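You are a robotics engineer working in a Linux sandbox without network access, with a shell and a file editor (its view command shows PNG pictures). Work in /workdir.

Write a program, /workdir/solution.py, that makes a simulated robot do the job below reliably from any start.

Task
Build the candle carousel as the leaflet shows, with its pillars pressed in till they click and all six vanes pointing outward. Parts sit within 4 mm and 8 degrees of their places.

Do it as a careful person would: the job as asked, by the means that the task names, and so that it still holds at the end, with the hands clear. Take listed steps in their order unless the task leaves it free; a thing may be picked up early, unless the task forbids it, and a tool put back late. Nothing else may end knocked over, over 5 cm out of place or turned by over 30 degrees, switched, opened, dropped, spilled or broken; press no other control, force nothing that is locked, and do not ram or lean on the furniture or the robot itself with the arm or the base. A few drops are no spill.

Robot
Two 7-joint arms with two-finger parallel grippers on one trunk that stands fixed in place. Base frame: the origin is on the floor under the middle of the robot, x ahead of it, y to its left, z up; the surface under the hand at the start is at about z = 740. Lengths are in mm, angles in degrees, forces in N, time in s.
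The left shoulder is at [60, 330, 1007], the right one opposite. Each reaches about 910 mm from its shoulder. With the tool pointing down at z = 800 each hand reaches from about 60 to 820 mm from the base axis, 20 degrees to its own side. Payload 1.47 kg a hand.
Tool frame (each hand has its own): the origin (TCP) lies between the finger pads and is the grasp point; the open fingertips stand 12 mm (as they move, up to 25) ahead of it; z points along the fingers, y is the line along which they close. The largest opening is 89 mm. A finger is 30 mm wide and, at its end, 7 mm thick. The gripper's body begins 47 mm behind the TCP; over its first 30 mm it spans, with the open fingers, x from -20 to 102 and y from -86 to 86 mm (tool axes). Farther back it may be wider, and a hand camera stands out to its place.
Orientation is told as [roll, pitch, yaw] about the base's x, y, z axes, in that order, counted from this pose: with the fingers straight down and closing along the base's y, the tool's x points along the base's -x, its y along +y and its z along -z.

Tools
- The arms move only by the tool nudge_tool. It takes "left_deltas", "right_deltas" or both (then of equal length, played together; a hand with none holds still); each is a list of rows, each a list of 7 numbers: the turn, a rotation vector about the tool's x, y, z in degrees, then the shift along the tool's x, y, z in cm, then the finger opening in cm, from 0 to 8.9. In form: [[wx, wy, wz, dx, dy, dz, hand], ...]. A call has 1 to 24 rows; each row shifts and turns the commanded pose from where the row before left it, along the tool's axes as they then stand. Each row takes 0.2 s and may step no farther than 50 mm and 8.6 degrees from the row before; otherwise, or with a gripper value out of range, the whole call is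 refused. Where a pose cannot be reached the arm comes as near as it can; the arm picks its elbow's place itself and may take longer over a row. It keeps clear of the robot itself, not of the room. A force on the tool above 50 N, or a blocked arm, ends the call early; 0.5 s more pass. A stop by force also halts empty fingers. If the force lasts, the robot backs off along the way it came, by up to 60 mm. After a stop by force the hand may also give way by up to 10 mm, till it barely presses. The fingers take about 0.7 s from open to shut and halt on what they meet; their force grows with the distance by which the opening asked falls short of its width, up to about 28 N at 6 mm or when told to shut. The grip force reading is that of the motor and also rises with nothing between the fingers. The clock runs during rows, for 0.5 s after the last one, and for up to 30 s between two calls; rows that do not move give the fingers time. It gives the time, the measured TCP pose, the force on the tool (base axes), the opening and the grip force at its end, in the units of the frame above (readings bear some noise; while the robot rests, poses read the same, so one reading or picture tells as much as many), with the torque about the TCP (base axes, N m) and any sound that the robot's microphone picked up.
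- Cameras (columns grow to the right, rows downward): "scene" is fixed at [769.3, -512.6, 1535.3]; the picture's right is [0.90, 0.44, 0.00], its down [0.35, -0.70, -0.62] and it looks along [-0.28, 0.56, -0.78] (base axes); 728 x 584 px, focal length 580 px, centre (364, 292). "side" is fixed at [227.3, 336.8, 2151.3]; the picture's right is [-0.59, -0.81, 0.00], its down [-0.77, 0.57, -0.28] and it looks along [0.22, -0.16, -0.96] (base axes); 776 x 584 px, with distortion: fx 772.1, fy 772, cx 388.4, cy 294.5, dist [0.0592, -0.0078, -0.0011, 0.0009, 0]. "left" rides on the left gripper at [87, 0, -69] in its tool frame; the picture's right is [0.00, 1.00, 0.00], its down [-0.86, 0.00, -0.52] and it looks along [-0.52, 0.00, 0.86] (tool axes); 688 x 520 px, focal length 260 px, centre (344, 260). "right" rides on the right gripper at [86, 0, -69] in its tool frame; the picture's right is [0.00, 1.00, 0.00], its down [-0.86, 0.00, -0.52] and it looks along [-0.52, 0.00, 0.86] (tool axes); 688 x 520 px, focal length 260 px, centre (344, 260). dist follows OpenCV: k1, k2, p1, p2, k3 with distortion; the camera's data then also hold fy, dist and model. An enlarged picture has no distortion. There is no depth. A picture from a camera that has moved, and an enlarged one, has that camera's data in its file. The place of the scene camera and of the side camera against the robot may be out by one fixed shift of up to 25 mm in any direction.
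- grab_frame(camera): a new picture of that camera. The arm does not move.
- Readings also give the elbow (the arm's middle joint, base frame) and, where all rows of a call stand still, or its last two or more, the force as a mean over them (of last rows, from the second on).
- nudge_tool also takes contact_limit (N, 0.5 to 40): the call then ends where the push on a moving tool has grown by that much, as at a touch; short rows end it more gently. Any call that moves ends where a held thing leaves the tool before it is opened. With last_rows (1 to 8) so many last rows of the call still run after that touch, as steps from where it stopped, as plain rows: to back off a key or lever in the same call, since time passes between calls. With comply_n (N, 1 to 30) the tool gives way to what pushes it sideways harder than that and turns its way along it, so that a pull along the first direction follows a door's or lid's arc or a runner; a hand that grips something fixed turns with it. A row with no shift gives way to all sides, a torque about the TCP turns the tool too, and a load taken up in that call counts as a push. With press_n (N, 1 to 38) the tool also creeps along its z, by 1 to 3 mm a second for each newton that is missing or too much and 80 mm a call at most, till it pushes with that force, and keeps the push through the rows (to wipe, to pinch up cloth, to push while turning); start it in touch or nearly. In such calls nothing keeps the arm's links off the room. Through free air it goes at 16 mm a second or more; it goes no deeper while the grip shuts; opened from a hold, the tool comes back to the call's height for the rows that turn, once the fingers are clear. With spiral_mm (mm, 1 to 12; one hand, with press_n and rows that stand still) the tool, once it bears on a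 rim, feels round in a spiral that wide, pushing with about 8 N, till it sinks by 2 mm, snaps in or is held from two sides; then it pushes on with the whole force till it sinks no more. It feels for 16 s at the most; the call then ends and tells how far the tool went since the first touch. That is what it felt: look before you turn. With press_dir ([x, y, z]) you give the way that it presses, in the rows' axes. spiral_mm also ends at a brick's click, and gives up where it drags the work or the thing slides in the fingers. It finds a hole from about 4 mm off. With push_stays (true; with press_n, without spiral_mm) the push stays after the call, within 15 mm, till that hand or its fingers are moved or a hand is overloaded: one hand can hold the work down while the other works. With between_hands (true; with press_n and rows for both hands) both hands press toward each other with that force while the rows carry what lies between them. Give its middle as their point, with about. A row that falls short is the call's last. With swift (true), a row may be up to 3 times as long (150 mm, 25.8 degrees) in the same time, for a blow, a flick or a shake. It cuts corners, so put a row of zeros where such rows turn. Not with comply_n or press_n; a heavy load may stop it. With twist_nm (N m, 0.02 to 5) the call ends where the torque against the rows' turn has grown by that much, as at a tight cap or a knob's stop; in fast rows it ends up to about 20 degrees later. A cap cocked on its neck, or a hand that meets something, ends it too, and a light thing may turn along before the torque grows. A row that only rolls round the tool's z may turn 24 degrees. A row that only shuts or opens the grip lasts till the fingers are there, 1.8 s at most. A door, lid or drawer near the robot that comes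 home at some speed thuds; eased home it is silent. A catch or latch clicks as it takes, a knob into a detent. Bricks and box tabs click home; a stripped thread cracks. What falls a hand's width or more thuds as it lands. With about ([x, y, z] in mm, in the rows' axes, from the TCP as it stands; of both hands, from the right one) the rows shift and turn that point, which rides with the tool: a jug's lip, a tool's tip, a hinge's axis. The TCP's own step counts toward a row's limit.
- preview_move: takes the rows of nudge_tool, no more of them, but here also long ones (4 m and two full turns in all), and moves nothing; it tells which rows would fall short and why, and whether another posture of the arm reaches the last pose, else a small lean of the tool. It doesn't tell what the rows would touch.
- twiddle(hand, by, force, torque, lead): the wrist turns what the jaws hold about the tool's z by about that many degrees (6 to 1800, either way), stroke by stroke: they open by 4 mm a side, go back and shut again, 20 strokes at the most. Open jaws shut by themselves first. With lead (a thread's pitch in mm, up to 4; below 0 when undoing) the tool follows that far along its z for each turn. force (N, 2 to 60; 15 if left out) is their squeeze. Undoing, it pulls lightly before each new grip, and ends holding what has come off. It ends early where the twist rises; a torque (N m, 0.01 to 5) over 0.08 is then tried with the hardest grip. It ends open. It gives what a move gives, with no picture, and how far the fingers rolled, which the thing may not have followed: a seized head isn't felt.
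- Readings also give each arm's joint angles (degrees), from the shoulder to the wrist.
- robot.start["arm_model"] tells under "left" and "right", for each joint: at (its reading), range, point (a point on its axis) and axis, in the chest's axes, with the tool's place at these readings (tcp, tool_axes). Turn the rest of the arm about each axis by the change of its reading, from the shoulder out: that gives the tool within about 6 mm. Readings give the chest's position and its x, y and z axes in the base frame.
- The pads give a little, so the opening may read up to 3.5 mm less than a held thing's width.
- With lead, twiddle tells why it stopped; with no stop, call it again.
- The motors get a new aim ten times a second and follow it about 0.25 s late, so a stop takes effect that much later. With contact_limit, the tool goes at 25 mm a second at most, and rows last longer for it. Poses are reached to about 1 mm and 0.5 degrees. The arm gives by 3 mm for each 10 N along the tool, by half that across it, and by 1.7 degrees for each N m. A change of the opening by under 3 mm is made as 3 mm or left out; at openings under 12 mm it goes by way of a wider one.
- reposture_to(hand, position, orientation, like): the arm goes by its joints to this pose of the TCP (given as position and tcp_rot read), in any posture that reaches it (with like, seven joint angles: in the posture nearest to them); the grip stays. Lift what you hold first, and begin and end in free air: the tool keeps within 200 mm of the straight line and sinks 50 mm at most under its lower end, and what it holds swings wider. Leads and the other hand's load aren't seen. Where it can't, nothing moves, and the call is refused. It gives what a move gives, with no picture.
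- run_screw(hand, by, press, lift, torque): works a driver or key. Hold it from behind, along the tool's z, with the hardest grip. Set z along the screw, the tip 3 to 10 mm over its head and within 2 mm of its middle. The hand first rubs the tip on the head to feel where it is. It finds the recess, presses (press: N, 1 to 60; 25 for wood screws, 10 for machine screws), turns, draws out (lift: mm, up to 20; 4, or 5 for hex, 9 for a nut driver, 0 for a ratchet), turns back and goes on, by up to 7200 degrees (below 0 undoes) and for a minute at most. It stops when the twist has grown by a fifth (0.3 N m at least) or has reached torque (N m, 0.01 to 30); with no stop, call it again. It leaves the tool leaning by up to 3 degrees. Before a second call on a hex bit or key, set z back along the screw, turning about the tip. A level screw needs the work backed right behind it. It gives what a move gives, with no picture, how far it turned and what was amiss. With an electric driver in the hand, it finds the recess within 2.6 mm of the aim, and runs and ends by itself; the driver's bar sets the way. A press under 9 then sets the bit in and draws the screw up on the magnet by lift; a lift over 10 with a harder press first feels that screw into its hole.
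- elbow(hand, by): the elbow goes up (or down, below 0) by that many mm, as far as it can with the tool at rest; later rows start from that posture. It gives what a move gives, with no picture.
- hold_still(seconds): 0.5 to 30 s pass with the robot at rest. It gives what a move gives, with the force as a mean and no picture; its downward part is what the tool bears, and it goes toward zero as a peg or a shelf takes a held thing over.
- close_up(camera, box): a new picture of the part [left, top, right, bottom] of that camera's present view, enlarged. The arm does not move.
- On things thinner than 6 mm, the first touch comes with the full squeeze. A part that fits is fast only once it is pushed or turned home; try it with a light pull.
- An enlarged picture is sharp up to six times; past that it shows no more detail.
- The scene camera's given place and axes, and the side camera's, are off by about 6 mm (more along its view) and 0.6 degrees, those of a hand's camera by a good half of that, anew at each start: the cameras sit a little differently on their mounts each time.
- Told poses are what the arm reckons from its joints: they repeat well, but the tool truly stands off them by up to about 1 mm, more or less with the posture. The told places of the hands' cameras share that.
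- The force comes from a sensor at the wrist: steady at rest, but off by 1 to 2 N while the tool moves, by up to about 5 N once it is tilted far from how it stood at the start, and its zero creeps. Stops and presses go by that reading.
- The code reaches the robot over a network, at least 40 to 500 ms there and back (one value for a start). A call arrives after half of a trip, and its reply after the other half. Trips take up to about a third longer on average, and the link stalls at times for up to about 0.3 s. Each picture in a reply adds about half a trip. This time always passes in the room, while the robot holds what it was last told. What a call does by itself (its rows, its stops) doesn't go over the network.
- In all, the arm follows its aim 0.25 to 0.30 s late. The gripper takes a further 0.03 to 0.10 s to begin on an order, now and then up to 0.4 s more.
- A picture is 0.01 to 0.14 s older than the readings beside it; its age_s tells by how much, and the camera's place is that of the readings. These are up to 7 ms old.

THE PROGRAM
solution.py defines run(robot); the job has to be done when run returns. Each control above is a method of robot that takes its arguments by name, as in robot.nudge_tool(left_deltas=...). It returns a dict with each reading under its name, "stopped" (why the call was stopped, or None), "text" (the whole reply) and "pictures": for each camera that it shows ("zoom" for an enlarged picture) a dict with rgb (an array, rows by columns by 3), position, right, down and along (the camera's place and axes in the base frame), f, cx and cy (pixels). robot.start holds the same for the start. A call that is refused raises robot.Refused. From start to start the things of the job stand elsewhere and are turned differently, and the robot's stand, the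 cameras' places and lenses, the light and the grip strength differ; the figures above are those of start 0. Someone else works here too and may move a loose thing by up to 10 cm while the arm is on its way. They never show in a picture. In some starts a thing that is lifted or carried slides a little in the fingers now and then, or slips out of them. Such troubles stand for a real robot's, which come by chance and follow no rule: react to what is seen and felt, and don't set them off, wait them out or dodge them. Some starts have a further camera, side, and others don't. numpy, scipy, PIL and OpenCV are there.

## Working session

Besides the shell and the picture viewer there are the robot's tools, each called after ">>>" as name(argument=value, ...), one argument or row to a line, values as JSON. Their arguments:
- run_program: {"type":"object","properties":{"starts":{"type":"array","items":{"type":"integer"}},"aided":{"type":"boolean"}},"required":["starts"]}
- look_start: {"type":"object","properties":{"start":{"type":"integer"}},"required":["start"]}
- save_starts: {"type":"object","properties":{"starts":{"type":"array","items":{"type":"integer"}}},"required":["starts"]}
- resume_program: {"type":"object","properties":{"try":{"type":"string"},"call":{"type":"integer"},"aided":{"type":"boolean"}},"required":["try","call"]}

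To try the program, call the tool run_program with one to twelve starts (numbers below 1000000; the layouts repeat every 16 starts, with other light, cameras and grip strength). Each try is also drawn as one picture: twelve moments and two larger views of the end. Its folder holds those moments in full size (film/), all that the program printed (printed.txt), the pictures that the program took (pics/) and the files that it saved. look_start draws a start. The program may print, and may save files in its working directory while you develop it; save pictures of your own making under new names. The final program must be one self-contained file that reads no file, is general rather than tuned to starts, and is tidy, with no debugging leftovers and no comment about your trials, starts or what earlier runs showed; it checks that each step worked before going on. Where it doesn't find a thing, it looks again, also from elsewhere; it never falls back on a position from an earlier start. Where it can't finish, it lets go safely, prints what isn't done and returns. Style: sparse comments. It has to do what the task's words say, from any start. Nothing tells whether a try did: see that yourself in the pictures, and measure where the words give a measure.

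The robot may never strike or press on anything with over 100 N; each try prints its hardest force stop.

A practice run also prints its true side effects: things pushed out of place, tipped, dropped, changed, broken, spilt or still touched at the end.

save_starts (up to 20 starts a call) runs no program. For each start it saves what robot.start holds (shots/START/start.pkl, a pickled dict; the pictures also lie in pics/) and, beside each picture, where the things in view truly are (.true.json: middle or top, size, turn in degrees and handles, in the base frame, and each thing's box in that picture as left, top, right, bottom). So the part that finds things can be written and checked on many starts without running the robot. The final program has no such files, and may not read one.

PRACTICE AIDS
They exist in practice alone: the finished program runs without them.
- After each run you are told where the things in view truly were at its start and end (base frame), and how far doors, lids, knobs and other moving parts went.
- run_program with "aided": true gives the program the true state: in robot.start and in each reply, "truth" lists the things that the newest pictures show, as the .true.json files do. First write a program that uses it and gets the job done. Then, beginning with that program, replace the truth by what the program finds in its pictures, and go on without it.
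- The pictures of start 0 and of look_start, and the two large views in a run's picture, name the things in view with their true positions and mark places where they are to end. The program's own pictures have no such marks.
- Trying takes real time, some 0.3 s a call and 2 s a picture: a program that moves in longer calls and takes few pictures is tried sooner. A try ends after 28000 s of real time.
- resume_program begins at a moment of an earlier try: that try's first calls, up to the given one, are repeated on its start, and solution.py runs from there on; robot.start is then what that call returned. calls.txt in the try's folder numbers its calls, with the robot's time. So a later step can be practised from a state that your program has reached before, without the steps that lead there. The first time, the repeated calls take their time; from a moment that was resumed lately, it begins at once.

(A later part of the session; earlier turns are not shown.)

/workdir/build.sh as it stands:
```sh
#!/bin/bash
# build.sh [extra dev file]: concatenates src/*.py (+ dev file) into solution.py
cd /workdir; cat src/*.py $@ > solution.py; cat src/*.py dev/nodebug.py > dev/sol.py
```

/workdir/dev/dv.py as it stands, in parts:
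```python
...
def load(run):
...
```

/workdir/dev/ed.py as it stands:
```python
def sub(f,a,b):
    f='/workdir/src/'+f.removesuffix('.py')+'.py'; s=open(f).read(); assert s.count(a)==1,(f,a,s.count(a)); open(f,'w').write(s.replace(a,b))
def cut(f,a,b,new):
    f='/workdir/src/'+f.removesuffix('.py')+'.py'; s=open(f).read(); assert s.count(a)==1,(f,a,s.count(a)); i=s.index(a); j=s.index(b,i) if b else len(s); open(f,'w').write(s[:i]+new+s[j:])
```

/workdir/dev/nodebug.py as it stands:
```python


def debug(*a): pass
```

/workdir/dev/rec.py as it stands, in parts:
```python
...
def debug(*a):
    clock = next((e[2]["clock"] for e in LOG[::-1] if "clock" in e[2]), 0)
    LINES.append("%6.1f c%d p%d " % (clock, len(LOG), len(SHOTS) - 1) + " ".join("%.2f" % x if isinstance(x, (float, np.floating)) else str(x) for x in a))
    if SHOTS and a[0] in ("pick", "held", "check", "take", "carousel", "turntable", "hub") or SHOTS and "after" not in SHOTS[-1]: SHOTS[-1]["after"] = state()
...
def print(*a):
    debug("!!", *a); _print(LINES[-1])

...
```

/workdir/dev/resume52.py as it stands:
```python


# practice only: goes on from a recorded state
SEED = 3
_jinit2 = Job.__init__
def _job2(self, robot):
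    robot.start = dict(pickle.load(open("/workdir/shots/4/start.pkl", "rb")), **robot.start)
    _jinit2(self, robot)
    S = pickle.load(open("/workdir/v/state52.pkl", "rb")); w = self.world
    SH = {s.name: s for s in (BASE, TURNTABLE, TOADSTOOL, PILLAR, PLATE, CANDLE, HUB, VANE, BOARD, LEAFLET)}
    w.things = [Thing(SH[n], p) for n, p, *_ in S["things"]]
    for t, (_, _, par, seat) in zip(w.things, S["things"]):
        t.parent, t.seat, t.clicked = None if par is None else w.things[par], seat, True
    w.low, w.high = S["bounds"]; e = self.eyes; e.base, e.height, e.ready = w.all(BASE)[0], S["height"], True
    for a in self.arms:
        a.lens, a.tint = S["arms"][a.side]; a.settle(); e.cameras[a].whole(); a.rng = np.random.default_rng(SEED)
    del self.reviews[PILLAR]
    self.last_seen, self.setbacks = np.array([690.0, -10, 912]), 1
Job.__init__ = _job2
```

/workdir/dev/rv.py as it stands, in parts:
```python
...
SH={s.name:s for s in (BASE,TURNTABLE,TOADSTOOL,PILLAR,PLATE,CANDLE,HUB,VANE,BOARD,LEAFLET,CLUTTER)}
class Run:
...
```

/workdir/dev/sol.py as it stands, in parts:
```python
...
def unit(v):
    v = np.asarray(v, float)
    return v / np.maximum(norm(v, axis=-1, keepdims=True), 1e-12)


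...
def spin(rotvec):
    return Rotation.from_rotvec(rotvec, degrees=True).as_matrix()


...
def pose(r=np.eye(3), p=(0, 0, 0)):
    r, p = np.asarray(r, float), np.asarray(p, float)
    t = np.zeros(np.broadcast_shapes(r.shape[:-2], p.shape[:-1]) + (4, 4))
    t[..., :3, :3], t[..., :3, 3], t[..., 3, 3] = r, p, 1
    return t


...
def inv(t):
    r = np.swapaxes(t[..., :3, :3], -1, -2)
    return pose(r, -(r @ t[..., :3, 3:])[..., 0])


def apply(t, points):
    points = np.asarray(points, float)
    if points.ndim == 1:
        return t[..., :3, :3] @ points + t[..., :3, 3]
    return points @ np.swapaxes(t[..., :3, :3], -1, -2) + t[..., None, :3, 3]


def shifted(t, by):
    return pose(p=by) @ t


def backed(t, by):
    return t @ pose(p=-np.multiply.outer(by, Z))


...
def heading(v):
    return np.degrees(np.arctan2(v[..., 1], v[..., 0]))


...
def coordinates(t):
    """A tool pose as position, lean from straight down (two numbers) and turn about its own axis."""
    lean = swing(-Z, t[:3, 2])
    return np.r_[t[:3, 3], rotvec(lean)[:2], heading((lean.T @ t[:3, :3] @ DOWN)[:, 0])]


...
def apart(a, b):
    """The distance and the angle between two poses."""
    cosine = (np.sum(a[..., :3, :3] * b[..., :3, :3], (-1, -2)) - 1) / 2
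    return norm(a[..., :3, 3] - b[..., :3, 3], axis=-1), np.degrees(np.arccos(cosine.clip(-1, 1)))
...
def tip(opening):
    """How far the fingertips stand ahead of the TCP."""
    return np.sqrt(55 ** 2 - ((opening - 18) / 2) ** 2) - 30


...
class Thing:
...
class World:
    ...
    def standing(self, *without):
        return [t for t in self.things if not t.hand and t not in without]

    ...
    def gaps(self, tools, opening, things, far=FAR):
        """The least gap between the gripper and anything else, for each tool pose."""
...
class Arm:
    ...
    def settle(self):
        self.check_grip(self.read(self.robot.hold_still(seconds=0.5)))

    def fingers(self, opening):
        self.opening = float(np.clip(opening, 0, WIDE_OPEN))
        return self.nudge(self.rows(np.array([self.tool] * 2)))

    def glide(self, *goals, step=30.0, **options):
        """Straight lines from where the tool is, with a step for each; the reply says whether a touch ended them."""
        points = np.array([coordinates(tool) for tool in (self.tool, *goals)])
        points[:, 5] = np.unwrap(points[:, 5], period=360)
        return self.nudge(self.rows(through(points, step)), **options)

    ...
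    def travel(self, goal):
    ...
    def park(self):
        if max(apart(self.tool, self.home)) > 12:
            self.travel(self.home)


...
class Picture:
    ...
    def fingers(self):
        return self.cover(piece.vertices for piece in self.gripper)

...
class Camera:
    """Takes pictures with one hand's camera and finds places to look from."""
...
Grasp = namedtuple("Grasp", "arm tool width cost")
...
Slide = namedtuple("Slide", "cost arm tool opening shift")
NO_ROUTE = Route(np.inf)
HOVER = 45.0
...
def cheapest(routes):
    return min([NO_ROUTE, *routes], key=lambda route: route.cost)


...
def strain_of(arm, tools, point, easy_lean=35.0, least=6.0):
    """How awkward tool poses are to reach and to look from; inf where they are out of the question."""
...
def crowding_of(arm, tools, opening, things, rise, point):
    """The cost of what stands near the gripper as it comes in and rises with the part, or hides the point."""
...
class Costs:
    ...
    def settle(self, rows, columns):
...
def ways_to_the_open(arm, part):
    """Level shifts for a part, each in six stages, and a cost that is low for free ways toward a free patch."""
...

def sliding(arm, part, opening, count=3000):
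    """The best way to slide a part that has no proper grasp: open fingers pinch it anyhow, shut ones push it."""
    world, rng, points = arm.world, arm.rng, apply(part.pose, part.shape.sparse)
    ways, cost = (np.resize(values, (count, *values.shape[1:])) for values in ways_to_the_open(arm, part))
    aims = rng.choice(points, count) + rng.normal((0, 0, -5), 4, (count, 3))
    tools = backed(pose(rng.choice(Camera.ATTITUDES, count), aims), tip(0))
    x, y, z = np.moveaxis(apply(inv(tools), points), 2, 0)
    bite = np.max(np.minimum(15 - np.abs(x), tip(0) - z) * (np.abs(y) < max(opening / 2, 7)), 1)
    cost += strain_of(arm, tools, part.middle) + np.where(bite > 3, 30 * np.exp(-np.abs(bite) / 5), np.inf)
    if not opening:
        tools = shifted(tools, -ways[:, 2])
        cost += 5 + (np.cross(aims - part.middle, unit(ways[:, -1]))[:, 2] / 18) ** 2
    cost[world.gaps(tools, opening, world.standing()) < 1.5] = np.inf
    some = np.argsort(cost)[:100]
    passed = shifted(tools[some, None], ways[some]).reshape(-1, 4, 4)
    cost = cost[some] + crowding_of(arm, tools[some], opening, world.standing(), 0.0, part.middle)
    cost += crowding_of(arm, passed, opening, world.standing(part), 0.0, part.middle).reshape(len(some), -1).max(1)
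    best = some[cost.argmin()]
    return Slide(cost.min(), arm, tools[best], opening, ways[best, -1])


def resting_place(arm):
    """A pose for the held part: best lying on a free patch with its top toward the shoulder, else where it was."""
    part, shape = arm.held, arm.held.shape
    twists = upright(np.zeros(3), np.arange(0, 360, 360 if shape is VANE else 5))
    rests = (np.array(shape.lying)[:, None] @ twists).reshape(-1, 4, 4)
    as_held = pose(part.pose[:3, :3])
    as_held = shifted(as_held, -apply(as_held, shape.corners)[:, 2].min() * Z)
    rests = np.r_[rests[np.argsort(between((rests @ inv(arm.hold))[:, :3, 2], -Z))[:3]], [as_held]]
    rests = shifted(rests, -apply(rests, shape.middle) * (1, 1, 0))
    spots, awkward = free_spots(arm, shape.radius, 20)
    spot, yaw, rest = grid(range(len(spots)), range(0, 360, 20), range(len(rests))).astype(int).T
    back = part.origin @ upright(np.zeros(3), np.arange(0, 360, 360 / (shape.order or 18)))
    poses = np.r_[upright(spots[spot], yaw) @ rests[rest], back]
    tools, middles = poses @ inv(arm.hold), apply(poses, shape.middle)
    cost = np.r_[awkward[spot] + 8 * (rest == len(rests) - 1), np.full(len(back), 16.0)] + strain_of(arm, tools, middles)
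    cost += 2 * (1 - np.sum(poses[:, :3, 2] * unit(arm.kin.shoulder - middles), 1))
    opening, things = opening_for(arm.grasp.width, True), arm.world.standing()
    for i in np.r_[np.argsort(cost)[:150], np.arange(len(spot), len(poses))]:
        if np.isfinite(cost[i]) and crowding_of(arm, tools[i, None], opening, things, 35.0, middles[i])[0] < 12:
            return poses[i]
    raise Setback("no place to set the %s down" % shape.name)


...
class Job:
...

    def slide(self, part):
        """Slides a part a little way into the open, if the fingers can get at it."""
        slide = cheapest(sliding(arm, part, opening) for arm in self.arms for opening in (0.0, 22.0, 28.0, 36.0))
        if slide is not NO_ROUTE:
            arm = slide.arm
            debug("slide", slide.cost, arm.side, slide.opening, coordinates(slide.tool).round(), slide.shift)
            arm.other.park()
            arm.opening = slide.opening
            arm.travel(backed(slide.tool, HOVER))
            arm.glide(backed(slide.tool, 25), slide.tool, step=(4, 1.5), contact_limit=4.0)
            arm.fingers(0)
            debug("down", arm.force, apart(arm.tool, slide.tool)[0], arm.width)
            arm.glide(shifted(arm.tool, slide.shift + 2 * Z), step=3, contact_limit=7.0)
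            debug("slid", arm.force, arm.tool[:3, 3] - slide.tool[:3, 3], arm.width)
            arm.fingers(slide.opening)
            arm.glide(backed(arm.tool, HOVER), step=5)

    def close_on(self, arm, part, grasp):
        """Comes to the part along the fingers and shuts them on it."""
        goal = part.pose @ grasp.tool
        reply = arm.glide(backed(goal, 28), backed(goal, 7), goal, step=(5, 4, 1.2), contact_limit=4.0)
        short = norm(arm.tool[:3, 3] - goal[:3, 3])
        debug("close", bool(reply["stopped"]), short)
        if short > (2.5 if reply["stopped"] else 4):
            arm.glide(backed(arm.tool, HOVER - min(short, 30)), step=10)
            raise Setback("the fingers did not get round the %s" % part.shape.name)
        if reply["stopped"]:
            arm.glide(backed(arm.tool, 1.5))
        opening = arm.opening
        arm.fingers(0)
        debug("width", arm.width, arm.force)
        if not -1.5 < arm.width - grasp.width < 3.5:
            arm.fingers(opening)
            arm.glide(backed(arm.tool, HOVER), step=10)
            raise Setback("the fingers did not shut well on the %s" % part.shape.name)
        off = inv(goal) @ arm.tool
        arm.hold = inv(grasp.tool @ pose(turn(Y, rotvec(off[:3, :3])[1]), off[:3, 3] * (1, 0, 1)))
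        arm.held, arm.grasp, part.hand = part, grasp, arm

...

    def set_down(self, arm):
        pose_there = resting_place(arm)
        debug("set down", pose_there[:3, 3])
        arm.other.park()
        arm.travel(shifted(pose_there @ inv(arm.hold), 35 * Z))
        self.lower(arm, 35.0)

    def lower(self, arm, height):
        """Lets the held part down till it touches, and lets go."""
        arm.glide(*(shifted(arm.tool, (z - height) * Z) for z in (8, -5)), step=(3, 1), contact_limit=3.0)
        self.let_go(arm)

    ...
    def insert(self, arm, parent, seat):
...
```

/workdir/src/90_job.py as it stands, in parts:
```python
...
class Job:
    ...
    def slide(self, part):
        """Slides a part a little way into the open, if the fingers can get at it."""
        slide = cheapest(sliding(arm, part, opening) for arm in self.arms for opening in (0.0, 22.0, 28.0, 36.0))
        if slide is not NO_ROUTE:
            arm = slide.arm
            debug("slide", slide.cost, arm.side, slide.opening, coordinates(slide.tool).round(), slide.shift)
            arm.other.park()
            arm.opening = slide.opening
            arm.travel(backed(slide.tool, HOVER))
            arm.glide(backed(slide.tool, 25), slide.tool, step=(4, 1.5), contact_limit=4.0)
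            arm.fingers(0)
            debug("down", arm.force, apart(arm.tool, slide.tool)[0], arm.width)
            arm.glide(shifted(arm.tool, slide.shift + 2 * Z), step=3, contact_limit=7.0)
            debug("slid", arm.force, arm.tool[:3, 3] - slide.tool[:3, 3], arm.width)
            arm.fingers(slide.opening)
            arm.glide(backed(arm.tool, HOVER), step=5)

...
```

```bash
cd /workdir && export OPENBLAS_NUM_THREADS=1 && cat src/*.py dev/nodebug.py > dev/sol.py && cd dev && grep -n "ATTITUDES" ../src/*.py && cat > t33.py <<'E'
from rv import *
r=Run(23,44); w=r.w; w.low,w.high,th=pickle.load(open('/workdir/v/w52.pkl','rb')); w.things=[Thing(SH[n],p) for n,p in th]; part=w.things[-1]
for t in w.things: print(t.shape.name,t.middle)
print(part.pose, w.low,w.high)
def sl(arm, part, opening, count=3000):
    world, rng, points = arm.world, arm.rng, apply(part.pose, part.shape.sparse)
    ways, cost = (np.resize(values, (count, *values.shape[1:])) for values in ways_to_the_open(arm, part))
    if not opening: print(np.c_[heading(ways[:14,-1]),cost[:14]].T)
    aims = rng.choice(points, count) + rng.normal((0, 0, -5), 4, (count, 3))
    tools = backed(pose(rng.choice(Camera.ATTITUDES, count), aims), tip(0))
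    x, y, z = np.moveaxis(apply(inv(tools), points), 2, 0)
    bite = np.max(np.minimum(15 - np.abs(x), tip(0) - z) * (np.abs(y) < max(opening / 2, 7)), 1)
    n=[]
    cost += strain_of(arm, tools, part.middle); n.append(np.isfinite(cost).sum())
    cost += np.where(bite > 3, 30 * np.exp(-np.abs(bite) / 5), np.inf); n.append(np.isfinite(cost).sum())
    if not opening:
        tools = shifted(tools, -ways[:, 2])
        cost += 5 + (np.cross(aims - part.middle, unit(ways[:, -1]))[:, 2] / 18) ** 2
    cost[world.gaps(tools, opening, world.standing()) < 1.5] = np.inf; n.append(np.isfinite(cost).sum())
    some = np.argsort(cost)[:100]
    passed = shifted(tools[some, None], ways[some]).reshape(-1, 4, 4)
    cost = cost[some] + crowding_of(arm, tools[some], opening, world.standing(), 0.0, part.middle); n.append(np.isfinite(cost).sum())
    cost += crowding_of(arm, passed, opening, world.standing(part), 0.0, part.middle).reshape(len(some), -1).max(1); n.append(np.isfinite(cost).sum())
    return n
for a in r.job.arms:
  for o in (0.,22.,28.,36.):
    t0=time.time(); g=sl(a,part,o); print(a.side,o,g,time.time()-t0)
E
python3 t33.py
```

```text
../src/60_picture.py:109:    ATTITUDES = tool_pose([[0, 0, 0, *polar(lean, a)[:2], yaw] for lean in (0, 15, 30, 45)
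../src/60_picture.py:136:        arm, r = self.arm, self.ATTITUDES
../src/80_grasps.py:321:    tools = backed(pose(rng.choice(Camera.ATTITUDES, count), aims), tip(0))
base [642.64 -45.7  756.84]
board [643.47 247.39 749.07]
board [ 627.03 -329.63  748.98]
turntable [642.07 -45.51 825.34]
toadstool [671.31 -47.7  787.84]
toadstool [629.73 -19.52 787.42]
toadstool [626.12 -69.62 787.52]
pillar [692.09  -2.36 811.63]
pillar [599.     4.35 810.85]
pillar [592.28 -88.74 811.05]
pillar [685.38 -95.45 811.83]
top plate [641.67 -45.38 874.84]
candle [730.06 -51.91 799.08]
candle [648.63  42.19 798.15]
candle [554.53 -39.26 797.6 ]
candle [ 635.96 -133.36  798.53]
hub [641.43 -45.83 910.29]
vane [625.84  14.64 913.33]
vane [581.22 -29.02 910.24]
vane [596.77 -89.53 908.49]
vane [ 656.94 -106.38  909.82]
vane [701.56 -62.73 912.91]
vane [739.69  28.41 755.91]
[[ -0.97  -0.2   -0.13 772.03]
 [  0.23  -0.85  -0.47  23.53]
 [ -0.02  -0.49   0.87 751.44]
 [  0.     0.     0.     1.  ]] [ 416. -620.] [1208.  564.]
[[105.    90.   120.    75.    60.    45.    30.   135.    15.     0.   -15.   -30.   -45.   -60.  ]
 [ 23.45  23.5   23.91  24.07  25.04  26.25  27.55  27.73  28.84  30.04  31.11  32.3   33.53  38.88]]
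left 0.0 [np.int64(1061), np.int64(868), np.int64(1), np.int64(1), np.int64(0)] 3.5250871181488037
left 22.0 [np.int64(1074), np.int64(958), np.int64(0), np.int64(0), np.int64(0)] 4.013256072998047
left 28.0 [np.int64(1034), np.int64(909), np.int64(1), np.int64(1), np.int64(0)] 3.4968018531799316
left 36.0 [np.int64(1070), np.int64(980), np.int64(3), np.int64(1), np.int64(0)] 3.8346457481384277
[[120.   105.    90.    75.   135.    60.    45.    30.    15.     0.   -15.   -45.   -30.   -60.  ]
 [ 29.27  29.92  30.91  32.11  32.21  33.4   34.7   35.91  36.97  37.85  38.5   38.64  39.2   42.51]]
right 0.0 [np.int64(835), np.int64(709), np.int64(0), np.int64(0), np.int64(0)] 4.219511270523071
right 22.0 [np.int64(817), np.int64(718), np.int64(0), np.int64(0), np.int64(0)] 3.4669432640075684
right 28.0 [np.int64(781), np.int64(697), np.int64(0), np.int64(0), np.int64(0)] 3.2759907245635986
right 36.0 [np.int64(813), np.int64(741), np.int64(0), np.int64(0), np.int64(0)] 3.622736930847168
```

```bash
cd /workdir && ls runs | tail; ls runs/029_start52; ls runs/029_start52/film runs/029_start52/pics; cat runs/029_start52/printed.txt | tail -30
```

```text
024_start52
024_start54
024_start56
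024_start58
024_start61
025_start52
026_start52
027_start52
028_start52
029_start52
calls.txt
debug.txt
film
film.png
pics
printed.txt
rec.pkl
solution.py
runs/029_start52/film:
00_1560s.png
01_1560s.png
02_1649s.png
03_1649s.png
04_1736s.png
05_1736s.png
06_1830s.png
07_1830s.png
08_1927s.png
09_1927s.png
10_1943s.png
11_1943s.png

runs/029_start52/pics:
1002_zoom.json
1002_zoom.png
1007_zoom.json
1007_zoom.png
1011_zoom.json
1011_zoom.png
838_zoom.json
838_zoom.png
841_left.json
841_left.png
844_right.json
844_right.png
849_zoom.json
849_zoom.png
853_zoom.json
853_zoom.png
861_zoom.json
861_zoom.png
865_zoom.json
865_zoom.png
870_zoom.json
870_zoom.png
886_zoom.json
886_zoom.png
891_zoom.json
891_zoom.png
895_zoom.json
895_zoom.png
905_left.json
905_left.png
910_right.json
910_right.png
916_zoom.json
916_zoom.png
923_zoom.json
923_zoom.png
927_zoom.json
927_zoom.png
933_zoom.json
933_zoom.png
937_zoom.json
937_zoom.png
941_zoom.json
941_zoom.png
947_zoom.json
947_zoom.png
954_zoom.json
954_zoom.png
961_zoom.json
961_zoom.png
972_zoom.json
972_zoom.png
977_zoom.json
977_zoom.png
997_zoom.json
997_zoom.png
1575.6 c15 p3 !! Setback: no way to grasp a vane as it seemed to lie
1630.8 c36 p6 !! Setback: the fingers did not shut well on the vane
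1664.0 c42 p6 !! Setback: no way to grasp a vane as it seemed to lie
1704.3 c60 p9 !! Setback: the fingers did not shut well on the vane
1943.1 c171 p26 !! The carousel is built.
cpu 139 pics 27 mem 414
```

View /workdir/runs/029_start52/pics/838_zoom.png

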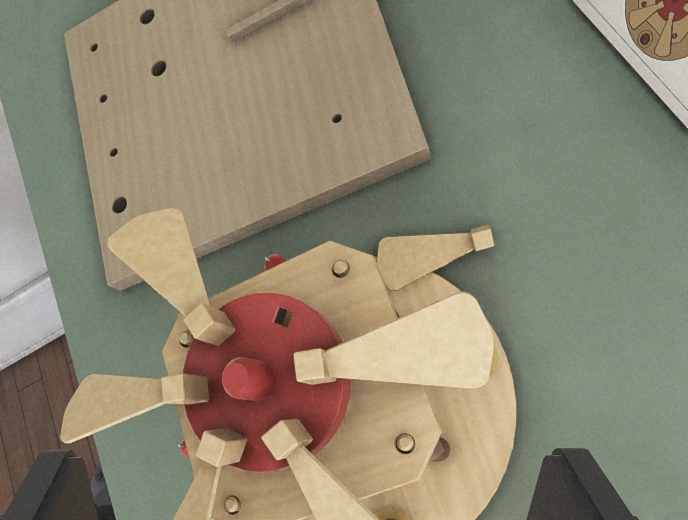

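View /workdir/runs/029_start52/film/00_1560s.png

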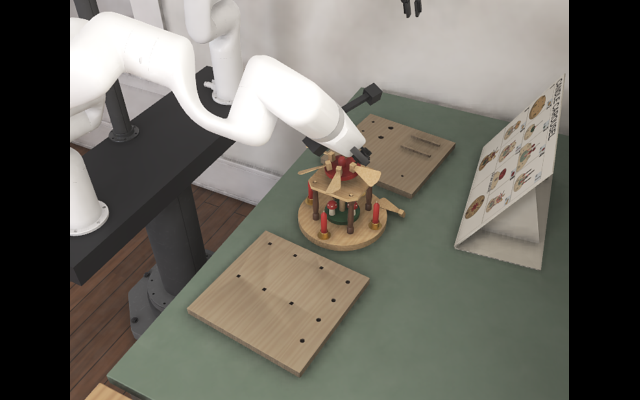

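```bash
cd /workdir && export OPENBLAS_NUM_THREADS=1 && sed -n 100,164p src/60_picture.py && cd dev && cat > t33.py <<'E'
from rv import *
r=Run(23,44); w=r.w; w.low,w.high,th=pickle.load(open('/workdir/v/w52.pkl','rb')); w.things=[Thing(SH[n],p) for n,p in th]; part=w.things[-1]
def sl(arm, part, opening, count=3000):
    world, rng, points = arm.world, arm.rng, apply(part.pose, part.shape.sparse)
    n=[]
    tools = backed(pose(rng.choice(Camera.ATTITUDES, count), rng.choice(points, count) + 8 * Z), tip(0))
    tools = tools[np.isfinite(strain_of(arm, tools, part.middle))]; n.append(len(tools))
    g=world.gaps(tools, opening, world.standing(part))
    tools = tools[g > 0]; n.append(len(tools))
    c=crowding_of(arm, tools, opening, world.standing(part), 0.0, part.middle); n.append(np.isfinite(c).sum())
    for t,gg,cc in list(zip(tools,g[g>0],c))[:12]: print(coordinates(t),gg,cc,strain_of(arm,t[None],part.middle))
    return n
for a in r.job.arms:
  for o in (22.,):
    t0=time.time(); g=sl(a,part,o); print(a.side,o,g,time.time()-t0)
E
python3 t33.py
```

```text
    found = np.median(tones[tones[:, 0] <= np.percentile(tones[:, 0], 25)], 0)
    for _ in range(3):
        found = np.median(tones[norm(tones[:, :2] - found[:2], axis=1) < 0.045], 0)
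    return found


class Camera:
    """Takes pictures with one hand's camera and finds places to look from."""
    AIM = np.array([-0.34, 0, 0.94])
    ATTITUDES = tool_pose([[0, 0, 0, *polar(lean, a)[:2], yaw] for lean in (0, 15, 30, 45)
                           for a in range(0, 360, 45 if lean else 360) for yaw in range(0, 360, 20)])[:, :3, :3]

    def __init__(self, arm):
        self.arm, self.wide = arm, None

    def whole(self):
        self.arm.settle()
        self.wide = Picture(self.arm.robot.grab_frame(camera=self.arm.side)["pictures"][self.arm.side], self.arm)
        self.mount = inv(self.arm.tool) @ self.wide.told
        if self.arm.tint is None:
            self.arm.tint = table_tones(self.wide)
        return self.wide

    def snap(self, points, border=10.0):
        """An enlarged picture that takes in the points and a border round them."""
        arm, size = self.arm, self.wide.size
        arm.settle()
        around = (np.reshape(points, (-1, 1, 3)) + border * np.r_[np.eye(3), -np.eye(3)]).reshape(-1, 3)
        seen = self.wide.project(around, arm.tool @ self.mount @ arm.lens).clip(0, size)
        half = size / 2 * np.clip((np.ptp(seen, axis=0) / size).max(), 1 / 6, 1)
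        centre = np.clip((seen.min(0) + seen.max(0)) / 2, half, size - half)
        box = np.r_[centre - half, centre + half].round().astype(int).tolist()
        return Picture(arm.robot.close_up(camera=arm.side, box=box)["pictures"]["zoom"], arm)

    def viewpoints(self, point, distance, before, varied, slants):
        """The best few free tool poses with the point in view, from another side than in the pictures before."""
        arm, r = self.arm, self.ATTITUDES
        sight = r @ self.AIM
        tools, slant = pose(r, point - distance * sight - r @ self.mount[:3, 3]), between(sight, -Z)
        cost = arm.kin.best(tools)[0] + ((slant - slant.clip(*slants)) / 10) ** 2 + apart(tools, arm.tool)[1] / 60
        for picture in before:
            cost += 8 * np.exp(-(between(sight, point - picture.told[:3, 3]) / 24) ** 2)
            if varied:
                cost += 6 * np.exp(-(apart(tools, picture.tool)[1] / 65) ** 2) + 5 * np.exp(-(between(r[:, :, 2], picture.tool[:3, 2]) / 28) ** 2)
        shares = np.linspace(0.1, 0.85, 16)
        line = point - sight[:, None] * (distance * (1 - shares))[:, None]
        gap = np.minimum(arm.world.distance(line, arm.world.standing()), box_distance(gripper_boxes(arm.other.width), apply(inv(arm.other.tool), line)))
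        cost += 6 * ramp((gap / shares).min(1), 20, 0)
        order = np.argsort(cost)[:min(120, np.isfinite(cost).sum())]
        return tools[order][arm.margins(tools[order], WIDE_OPEN * (not arm.held)) > 20][:3] if len(order) else ()

    def go_to_view(self, point, distance, before=(), varied=False, slants=(0, 28)):
        arm = self.arm
        choices = (self.viewpoints(point, far, before, varied, slants) for far in (distance, distance + 120))
        for tool in chain.from_iterable(choices):
            try:
                arm.travel(tool)
            except Missing:
                raise
            except Setback:
                continue
            if not arm.held and arm.opening != WIDE_OPEN:
                arm.fingers(WIDE_OPEN)
            return
        raise Setback("no place to look from")
[773.06  35.16 775.28 -10.61 -10.61 -40.  ] 6.789168596685954 4.421711254234512 [4.84]
[752.47  48.96 785.12 -45.     0.   140.  ] 10.61204336181629 1.521423566983192 [4.19]
[754.15  26.38 789.35 -30.     0.   -60.  ] 6.21337349631392 3.7060051397388136 [5.46]
[747.23  26.26 789.25 -30.     0.   180.  ] 6.057038242204527 3.256013990400894 [3.87]
[705.51  61.57 786.23 -45.     0.    40.  ] 2.272150993347168 inf [3.61]
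[772.63  24.85 798.45 -10.61 -10.61 120.  ] 2.2787345402567354 inf [4.2]
[ 763.18   37.48  783.29  -21.21  -21.21 -180.  ] 4.745957368973535 4.997930311526472 [0.95]
[744.68  41.66 787.23 -31.82 -31.82 160.  ] 1.5622980047660935 inf [2.28]
[740.28  26.18 791.16 -30.     0.    80.  ] 3.4758217334747314 5.710647050782367 [3.05]
[758.55  40.73 791.12 -30.     0.   160.  ] 16.57500204345618 2.9127277832416345 [7.08]
[757.32  30.98 773.7  -31.82 -31.82 160.  ] 0.7367646931703575 inf [2.68]
[705.51  61.57 786.23 -45.     0.    -0.  ] 2.1087839603424072 inf [3.79]
left 22.0 [1091, 178, np.int64(109)] 1.6316616535186768
right 22.0 [822, 0, np.int64(0)] 1.0067346096038818
```

```bash
cd /workdir && export OPENBLAS_NUM_THREADS=1 && cd dev && cat > t33.py <<'E'
from rv import *
r=Run(23,44); w=r.w; w.low,w.high,th=pickle.load(open('/workdir/v/w52.pkl','rb')); w.things=[Thing(SH[n],p) for n,p in th]; part=w.things[-1]
def sl(arm, part, opening, count=3000):
    world, rng, points = arm.world, arm.rng, apply(part.pose, part.shape.sparse)
    n=[]; others=world.standing(part)
    ways, cost = (np.resize(values, (count, *values.shape[1:])) for values in ways_to_the_open(arm, part))
    tools = backed(pose(rng.choice(Camera.ATTITUDES, count), rng.choice(points, count)), tip(0) + 4)
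    tools = tools[np.isfinite(strain_of(arm, tools, part.middle))]; n.append(len(tools))
    tools = tools[np.argsort(-world.gaps(tools, opening, others, 3.0))[:150]]
    tools = rng.choice(tools, count) @ pose(spin(rng.normal(0, 6, (count, 3))), rng.normal((0, 0, 10), 4, (count, 3)))
    x, y, z = np.moveaxis(apply(inv(tools), points), 2, 0)
    bite = np.max(np.minimum(15 - np.abs(x), tip(0) - z) * (np.abs(y) < max(opening / 2, 7)), 1)
    cost += strain_of(arm, tools, part.middle); n.append(np.isfinite(cost).sum())
    cost += np.where(bite > 3, 30 * np.exp(-np.abs(bite) / 5), np.inf); n.append(np.isfinite(cost).sum())
    if not opening:
        cost += 5 + (np.cross(apply(tools,tip(0)*Z) - part.middle, unit(ways[:, -1]))[:, 2] / 18) ** 2
        tools = shifted(tools, -ways[:, 2])
    cost[world.gaps(tools, opening, world.standing(),3.0) < 1.5] = np.inf; n.append(np.isfinite(cost).sum())
    some = np.argsort(cost)[:100]
    passed = shifted(tools[some, None], ways[some]).reshape(-1, 4, 4)
    cost = cost[some] + crowding_of(arm, tools[some], opening, world.standing(), 0.0, part.middle); n.append(np.isfinite(cost).sum())
    cost += crowding_of(arm, passed, opening, world.standing(part), 0.0, part.middle).reshape(len(some), -1).max(1); n.append(np.isfinite(cost).sum())
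    best=some[cost.argmin()]
    print(cost.min(),coordinates(tools[best]),ways[best,-1],bite[best])
    return np.array(n)
for a in r.job.arms:
  for o in (0.,22.,28.,36.):
    t0=time.time(); g=sl(a,part,o); print(a.side,o,g,time.time()-t0)
E
python3 t33.py
```

```text
60.82640618378654 [ 706.85   77.76  777.5   -21.11   -3.09 -179.93] [ 42.43 -42.43   0.  ] 3.149434977823283
left 0.0 [1100 2275 2028   48   28    2] 4.531774044036865
inf [746.42  36.56 779.72 -25.26 -38.47 -10.05] [-15.53  57.96   0.  ] 7.143269000569795
left 22.0 [1101 2362 2171    0    0    0] 3.410520315170288
41.92538305486511 [771.4   24.51 783.41 -20.23 -10.94 159.49] [30.   51.96  0.  ] 11.00986554715928
left 28.0 [1101 2343 2192   16    8    3] 3.369576930999756
45.80553664254171 [769.77  29.21 779.79 -31.16 -17.85 -28.61] [51.96 30.    0.  ] 12.94310395485271
left 36.0 [1164 2353 2205   73   33    3] 3.7143609523773193
inf [745.41 -23.9  774.7   48.2   12.54  24.97] [-30.    51.96   0.  ] 4.201168931910615
right 0.0 [ 822 2013 1770    0    0    0] 4.546773672103882
inf [710.69  21.92 777.59 -30.75 -40.7  -50.93] [-30.    51.96   0.  ] 8.044466080839356
right 22.0 [ 798 2117 1899    0    0    0] 4.489112615585327
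inf [743.6   31.8  773.06  20.7  -16.78  49.61] [-30.    51.96   0.  ] 11.89633483396991
right 28.0 [ 815 2051 1893    0    0    0] 4.779815435409546
inf [716.47  53.49 775.14   3.22 -11.09  40.82] [-30.    51.96   0.  ] 9.40874629010252
right 36.0 [ 850 1939 1813    0    0    0] 4.678370952606201
```

```bash
cd /workdir && export OPENBLAS_NUM_THREADS=1 && python3 - <<'E'
import sys; sys.path.insert(0,'dev')
from ed import *
import inspect; print(inspect.getsource(cut))
E
```

```text
def cut(f,a,b,new):
    f='/workdir/src/'+f.removesuffix('.py')+'.py'; s=open(f).read(); assert s.count(a)==1,(f,a,s.count(a)); i=s.index(a); j=s.index(b,i) if b else len(s); open(f,'w').write(s[:i]+new+s[j:])
```

```bash
cd /workdir && export OPENBLAS_NUM_THREADS=1 && python3 - <<'E'
import sys; sys.path.insert(0,'dev')
from ed import *
cut('80_grasps','def sliding(','def resting_place','''def sliding(arm, part, opening, count=700):
    """The best way to slide a part that has no proper grasp: open fingers pinch it anyhow, shut ones push it."""
    world, rng, points, others = arm.world, arm.rng, apply(part.pose, part.shape.sparse), arm.world.standing(part)
    ways, tolls = ways_to_the_open(arm, part)
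    touches = backed(pose(rng.choice(Camera.ATTITUDES, count), rng.choice(points, count)), tip(0))
    way = rng.choice(len(ways), count)
    for spread in (0, 7, 5, 4, 3, 2):
        touches = np.resize(touches, (count, 4, 4)) @ pose(spin(rng.normal(0, 1.5 * spread, (count, 3))), rng.normal(0, spread, (count, 3)))
        way = np.where(rng.random(count) < 0.3, rng.choice(len(ways), count), np.resize(way, count))
        x, y, z = np.moveaxis(apply(inv(touches), points), 2, 0)
        bite = np.max(np.minimum(15 - np.abs(x), tip(0) - z) * (np.abs(y) < max(opening / 2, 7)), 1, initial=0)
        tools, shifts = shifted(touches, -ways[way, 2] * (not opening)), ways[way, -1]
        gap = np.minimum(world.gaps(tools, opening, others + [part], 3.0), world.gaps(shifted(tools, shifts), opening, others, 3.0))
        cost = tolls[way] + strain_of(arm, tools, part.middle) + 40 * np.exp(-bite / 5) + 4 * (3 - gap)
        if not opening:
            cost += 5 + (np.cross(apply(touches, tip(0) * Z) - part.middle, unit(shifts))[:, 2] / 18) ** 2
        best = np.argsort(cost)[:50]
        touches, tools, way, cost = touches[best], tools[best], way[best], np.where(bite > 3, cost, np.inf)[best]
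    passed = shifted(tools[:, None], ways[way]).reshape(-1, 4, 4)
    cost += crowding_of(arm, tools, opening, others + [part], 0.0, part.middle)
    cost += crowding_of(arm, passed, opening, others, 0.0, part.middle).reshape(len(tools), -1).max(1)
    return Slide(cost.min(), arm, tools[cost.argmin()], opening, ways[way[cost.argmin()], -1])


''')
E
cat src/*.py dev/nodebug.py > dev/sol.py && cd dev && python3 t30.py
```

```text
left 0.0 45.82378161161752 [784.56  -6.05 779.05 -34.69 -11.04 126.  ] [-30.    51.96   0.  ] 4.992559432983398
left 22.0 inf [745.65  44.38 772.15  -9.91  -5.83 -28.29] [30.   51.96  0.  ] 4.485499620437622
left 28.0 41.2346851688866 [773.94  11.86 779.84 -36.84  -9.47 116.41] [-15.53  57.96   0.  ] 4.651163816452026
left 36.0 36.56493668889617 [769.71  27.48 781.42 -21.57 -14.   168.39] [30.   51.96  0.  ] 5.06007719039917
right 0.0 inf [ 692.07   70.02  768.32  -14.76  -30.98 -104.12] [ 57.96 -15.53   0.  ] 6.222693681716919
right 22.0 inf [ 707.47   50.97  775.69  -22.4   -33.67 -147.7 ] [-42.43  42.43   0.  ] 5.058995485305786
right 28.0 inf [700.02  49.91 765.18 -31.75 -46.79 136.45] [-30.    51.96   0.  ] 5.511679172515869
right 36.0 inf [ 760.71   29.83  777.95  -22.8   -41.43 -125.37] [57.96 15.53  0.  ] 5.858023405075073
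```

```bash
cd /workdir && export OPENBLAS_NUM_THREADS=1 && sed -i 's/(0.0, 22.0, 28.0, 36.0)/(0.0, 25.0, 36.0)/' src/90_job.py && sed -i 's/(0.,22.,28.,36.)/(0.,25.,36.)/' dev/t30.py dev/t32.py && ./build.sh dev/rec.py dev/resume52.py && cd dev && time python3 t32.py vane 100 && time python3 t32.py pillar 60
```

```text
vane {'pinch': (30, 25), 'push': (1, 17), 'none': (1, 0), 'straight': (68, 0)}
Still running in the background as job /tmp/bash_jobs.1000/3c8eb34e4c79 (pid 3104).
real	8m0.122s
user	13m46.599s
sys	0m1.893s
```

```bash
cat /tmp/bash_jobs.1000/3c8eb34e4c79/stdout
```

```text
vane {'pinch': (30, 25), 'push': (1, 17), 'none': (1, 0), 'straight': (68, 0)}
pillar {'push': (4, 59), 'straight': (52, 0), 'pinch': (4, 50)}
```

>>> resume_program(
  try="024_start52",
  call=774,
)

```text
start 52: the program ran to its end; ended at 2147 s after 226 calls; force stops 0; side effects: none; picture: runs/030_start52/film.png
truly, at the start (base frame, mm): carousel base middle [639.0, -51.0, 758.0], turned -94.0 degrees; green turntable middle [717.0, 153.0, 823.0], turned -98.0 degrees; red toadstool middle [553.0, 418.0, 750.0], turned 2.0 degrees; red toadstool middle [541.0, 302.0, 772.0], turned -98.0 degrees; red toadstool middle [533.0, 245.0, 772.0], turned -98.0 degrees; carousel top plate middle [717.0, 299.0, 777.0], turned -98.0 degrees; red fan hub middle [609.0, 146.0, 774.0], turned 3.0 degrees; fan vane middle [519.0, -207.0, 755.0], turned -29.0 degrees; fan vane middle [605.0, -460.0, 755.0], turned 48.0 degrees; fan vane middle [598.0, -256.0, 763.0], turned -96.0 degrees; fan vane middle [587.0, -370.0, 763.0], turned -96.0 degrees; fan vane middle [668.0, -262.0, 763.0], turned -96.0 degrees; fan vane middle [657.0, -377.0, 763.0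], turned -96.0 degrees; thin red candle middle [608.0, 352.0, 779.0], turned -98.0 degrees; thin red candle middle [600.0, 294.0, 779.0], turned -98.0 degrees; thin red candle middle [522.0, 194.0, 779.0], turned -98.0 degrees
truly, at the end (base frame, mm): carousel base middle [639.0, -51.0, 758.0], turned -94.0 degrees; green turntable middle [638.0, -52.0, 827.0], turned -95.0 degrees; red toadstool middle [627.0, -26.0, 787.0], turned -103.0 degrees; red toadstool middle [666.0, -54.0, 787.0], turned -13.0 degrees; red toadstool middle [622.0, -75.0, 787.0], turned -4.0 degrees; carousel top plate middle [638.0, -52.0, 876.0], turned 176.0 degrees; red fan hub middle [639.0, -52.0, 913.0], turned -17.0 degrees; fan vane middle [577.0, -33.0, 912.0], turned 163.0 degrees; fan vane middle [685.0, -8.0, 912.0], turned 43.0 degrees; fan vane middle [700.0, -70.0, 912.0], turned -17.0 degrees; fan vane middle [592.0, -96.0, 912.0], turned -137.0 degrees; fan vane middle [653.0, -115.0, 912.0], turned -77.0 degrees; fan vane middle [623.0, 10.0, 912.0], turned 103.0 degrees; thin red candle middle [551.0, -46.0, 797.0], turned 86.0 degrees; thin red candle middle [644.0, 36.0, 797.0], turned 73.0 degrees; thin red candle middle [727.0, -57.0, 797.0], turned -127.0 degrees
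1575.5 c15 p3 !! Setback: no way to grasp a vane as it seemed to lie
1647.2 c34 p5 !! Setback: no way to grasp a vane as it seemed to lie
1700.2 c50 p7 !! Setback: no way to grasp a vane as it seemed to lie
1761.3 c66 p9 !! Setback: no way to grasp a vane as it seemed to lie
1896.3 c125 p19 !! Setback: no way to grasp a vane as it seemed to lie
1955.7 c141 p21 !! Setback: no way to grasp a vane as it seemed to lie
2011.2 c158 p23 !! Setback: no way to grasp a vane as it seemed to lie
2146.6 c226 p34 !! The carousel is built.
cpu 316 pics 35 mem 422
```

```bash
cd /workdir && cut -c1-200 runs/030_start52/debug.txt | head -70
```

```text
1575.5 c15 p3 !! Setback: no way to grasp a vane as it seemed to lie
1597.8 c27 p5 slide 42.99 left 36.00 [768.  29. 783. -34. -24. 146.] [15.5 58.   0. ]
1638.8 c31 p5 down [0.5 0.  3.1] 3.31 12.10
1643.7 c32 p5 slid [-0.8 -1.8  1.5] [15.6 57.   2.7] 12.10
1647.2 c34 p5 !! Setback: no way to grasp a vane as it seemed to lie
1656.2 c43 p7 slide 49.12 left 36.00 [731.  98. 786.   2. -15. 139.] [ 52. -30.   0.]
1695.1 c47 p7 down [-0.1 -0.4 10.1] 11.11 2.40
1696.4 c48 p7 slid [ 0.4 -0.1  0.4] [ 4.7 -1.9 10.4] 2.00
1700.2 c50 p7 !! Setback: no way to grasp a vane as it seemed to lie
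1710.3 c59 p9 slide 40.70 left 36.00 [744. 127. 790. -13.  -5. -71.] [-60.   0.   0.]
1752.5 c63 p9 down [ 0.7 -0.2  0. ] 1.47 0.00
1757.3 c64 p9 slid [ 0.5 -0.4  0. ] [-59.9  -0.5   1. ] 0.00
1761.3 c66 p9 !! Setback: no way to grasp a vane as it seemed to lie
1841.2 c116 p19 slide 34.95 left 36.00 [ 737.   70.  775.   -5.   -6. -119.] [-52.  30.   0.]
1886.9 c122 p19 down [ 1.3 -0.4  3.2] 2.41 2.00
1892.6 c123 p19 slid [-0.3  0.9  3.4] [-51.2  30.    2.5] 2.00
1896.3 c125 p19 !! Setback: no way to grasp a vane as it seemed to lie
1907.0 c134 p21 slide 29.10 left 36.00 [702. 110. 779. -24.  -5.  84.] [60.  0.  0.]
1949.3 c138 p21 down [0.7 0.2 3.3] 0.71 2.00
1952.0 c139 p21 slid [ 2.  -0.6  2.2] [24.2  0.3  0.7] 2.00
1955.7 c141 p21 !! Setback: no way to grasp a vane as it seemed to lie
1965.9 c151 p23 slide 34.08 left 36.00 [736. 104. 778. -14. -10. 108.] [ 30. -52.   0.]
2005.0 c155 p23 down [ 1.3 -0.6  4.7] 3.57 2.00
2007.4 c156 p23 slid [ 0.7 -0.3  1.1] [ 11.2 -15.2   2.8] 2.00
2011.2 c158 p23 !! Setback: no way to grasp a vane as it seemed to lie
2020.9 c167 p25 PLAN vane left 27.21 2.00 [766. 100. 778. -55.  -0. 129.] True
2037.8 c172 p26 pick vane 0.68 [-1.3 -3.9 -0.1] [ 0.1  0.1 -0.3]
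2042.8 c173 p26 close False 0.91
2043.8 c174 p26 width 2.00 [0.7 0.  0.4]
2045.9 c175 p26 seating left inf
2045.9 c175 p26 handover 14.06
2059.3 c181 p27 held 0.70 [ 0.2 -0.3  0.4] [0.5 1.1 0.4] 1
2063.7 c185 p28 take 0.87 [-0.4  1.4  1.8] [ 0.4 -0.2 -0.2]
2067.9 c186 p28 close False 0.45
2069.0 c187 p28 width 12.10 [1.7 1.9 0.4]
2073.7 c190 p28 seating right 4.53
2085.0 c196 p29 carousel 0.61 [-1.5 -5.4  0.2] [ 0.  -0.1  0.6]
2085.0 c196 p29 rotor hub 0.81 [-0.2  0.4  0.2] [-2.  -1.6 -0.3] 1
2085.0 c196 p29 hub 1 [-0.2  0.4  0.2] [-2.  -1.6 -0.3]
2085.0 c196 p29 held 0.77 [0.2 0.1 0.2] [-0.  -0.2  0.3] 1
2100.3 c203 p30 held 0.77 [ 0.4 -0.1 -0.1] [-0.5 -0.4 -0. ] 2
2117.6 c207 p30 down 0 True -0.62 [1.5 0.8 1.2] [0. 0. 0.] [  0.7   0.  -11.3]
2122.6 c211 p31 carousel 0.82 [-0.2  0.4 -0. ] [ 0.2 -0.1 -0.1]
2122.6 c211 p31 rotor hub 0.88 [-0.1 -0.1  0.1] [-0.3 -0.3 -0.2] 1
2122.6 c211 p31 hub 1 [-0.1 -0.1  0.1] [-0.3 -0.3 -0.2]
2122.6 c211 p31 check 0.81 [0.6 0.1 0.8] [0.5 2.6 0.2]
2137.5 c224 p34 carousel 0.75 [-1.  -0.2  0.1] [ 0.1  0.  -0. ]
2137.5 c224 p34 rotor hub 0.66 [-0.2  0.1  0.3] [ 0.6  0.5 -0.5] 1
2137.5 c224 p34 hub 1 [-0.2  0.1  0.3] [ 0.6  0.5 -0.5]
2137.5 c224 p34 check 0.93 [-0.2 -0.1 -0.5] [-0.3  0.   0. ]
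2137.5 c224 p34 check 0.90 [-0.1 -0.  -0. ] [-0.2  0.3 -0. ]
2137.5 c224 p34 check 0.85 [ 0.1 -0.  -0.3] [-0.2  0.2  0.3]
2137.5 c224 p34 check 0.91 [-0.  -0.1 -0.6] [-0.2  0.1 -0.1]
2137.5 c224 p34 check 0.75 [0.7 0.5 1.1] [-1.5  2.4  0.6]
2137.5 c224 p34 check 0.78 [ 1.1  0.1 -0.2] [-0.7  2.5  0.7]
2137.5 c224 p34 check 0.73 [ 0.8  0.7 -0.1] [0.9 2.5 0.9]
2137.5 c224 p34 check 0.62 [0.9 0.1 0.9] [0.4 2.  0.7]
2137.5 c224 p34 check 0.70 [0.8 0.4 0.6] [0.2 2.8 1.3]
2137.5 c224 p34 check 0.79 [0.5 0.2 1.3] [0.3 2.  1.2]
2146.6 c226 p34 !! The carousel is built.
```

View /workdir/runs/030_start52/film.png

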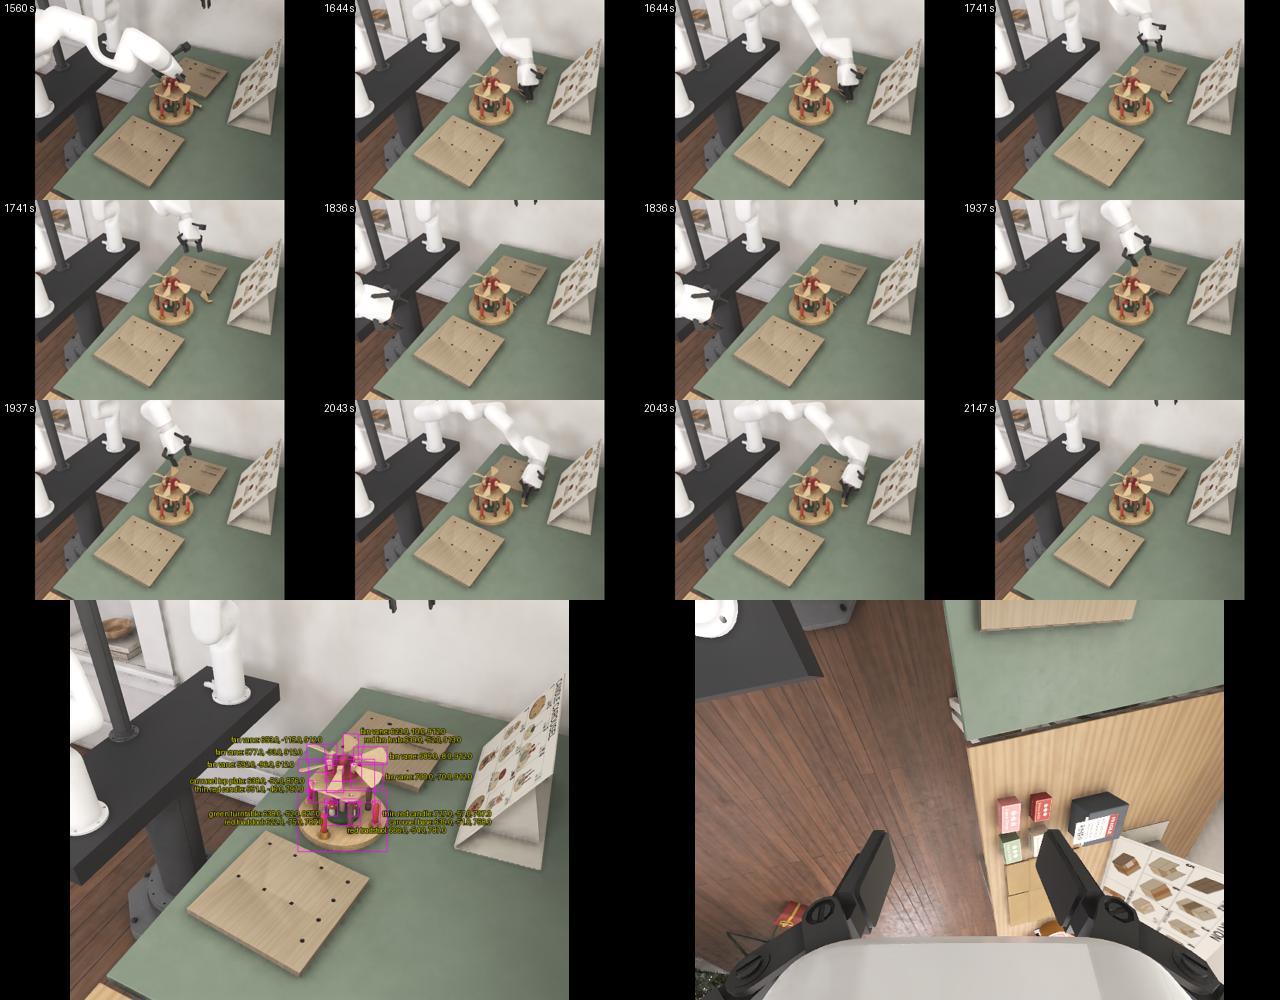

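```bash
cd /workdir && export OPENBLAS_NUM_THREADS=1 && python3 - <<'E'
import sys; sys.path.insert(0,'dev')
from ed import *
cut('90_job','    def slide(self, part):','    def close_on','''    def slide(self, part):
        """Slides a part into the open, if the fingers can get at it, and sets it down anew if they have hold of it."""
        slide = cheapest(sliding(arm, part, opening) for arm in self.arms for opening in (0.0, 25.0, 36.0))
        if slide is NO_ROUTE:
            return
        arm = slide.arm
        debug("slide", slide.cost, arm.side, slide.opening, coordinates(slide.tool).round(), slide.shift)
        arm.other.park()
        arm.opening = slide.opening
        arm.travel(backed(slide.tool, HOVER))
        arm.glide(backed(slide.tool, 25), slide.tool, step=(4, 1.5), contact_limit=4.0)
        arm.fingers(0)
        debug("down", arm.force, apart(arm.tool, slide.tool)[0], arm.width)
        arm.hold = inv(arm.tool) @ part.pose
        arm.glide(shifted(arm.tool, slide.shift + 2 * Z), step=3, contact_limit=7.0)
        debug("slid", arm.force, arm.tool[:3, 3] - slide.tool[:3, 3], arm.width)
        arm.glide(backed(arm.tool, HOVER), step=4, contact_limit=7.0)
        if arm.width > 1:
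            arm.held, arm.grasp, part.hand = part, Grasp(arm, inv(arm.hold), arm.width, 0.0), arm
            arm.settle()
            self.set_down(arm, 75.0)

''')
sub('90_job','''    def set_down(self, arm):''','''    def set_down(self, arm, height=35.0):''')
sub('90_job','''        arm.travel(shifted(pose_there @ inv(arm.hold), 35 * Z))
        self.lower(arm, 35.0)''','''        arm.travel(shifted(pose_there @ inv(arm.hold), height * Z))
        self.lower(arm, height)''')
E
./build.sh dev/rec.py dev/resume52.py
```

```text
(no output)
```

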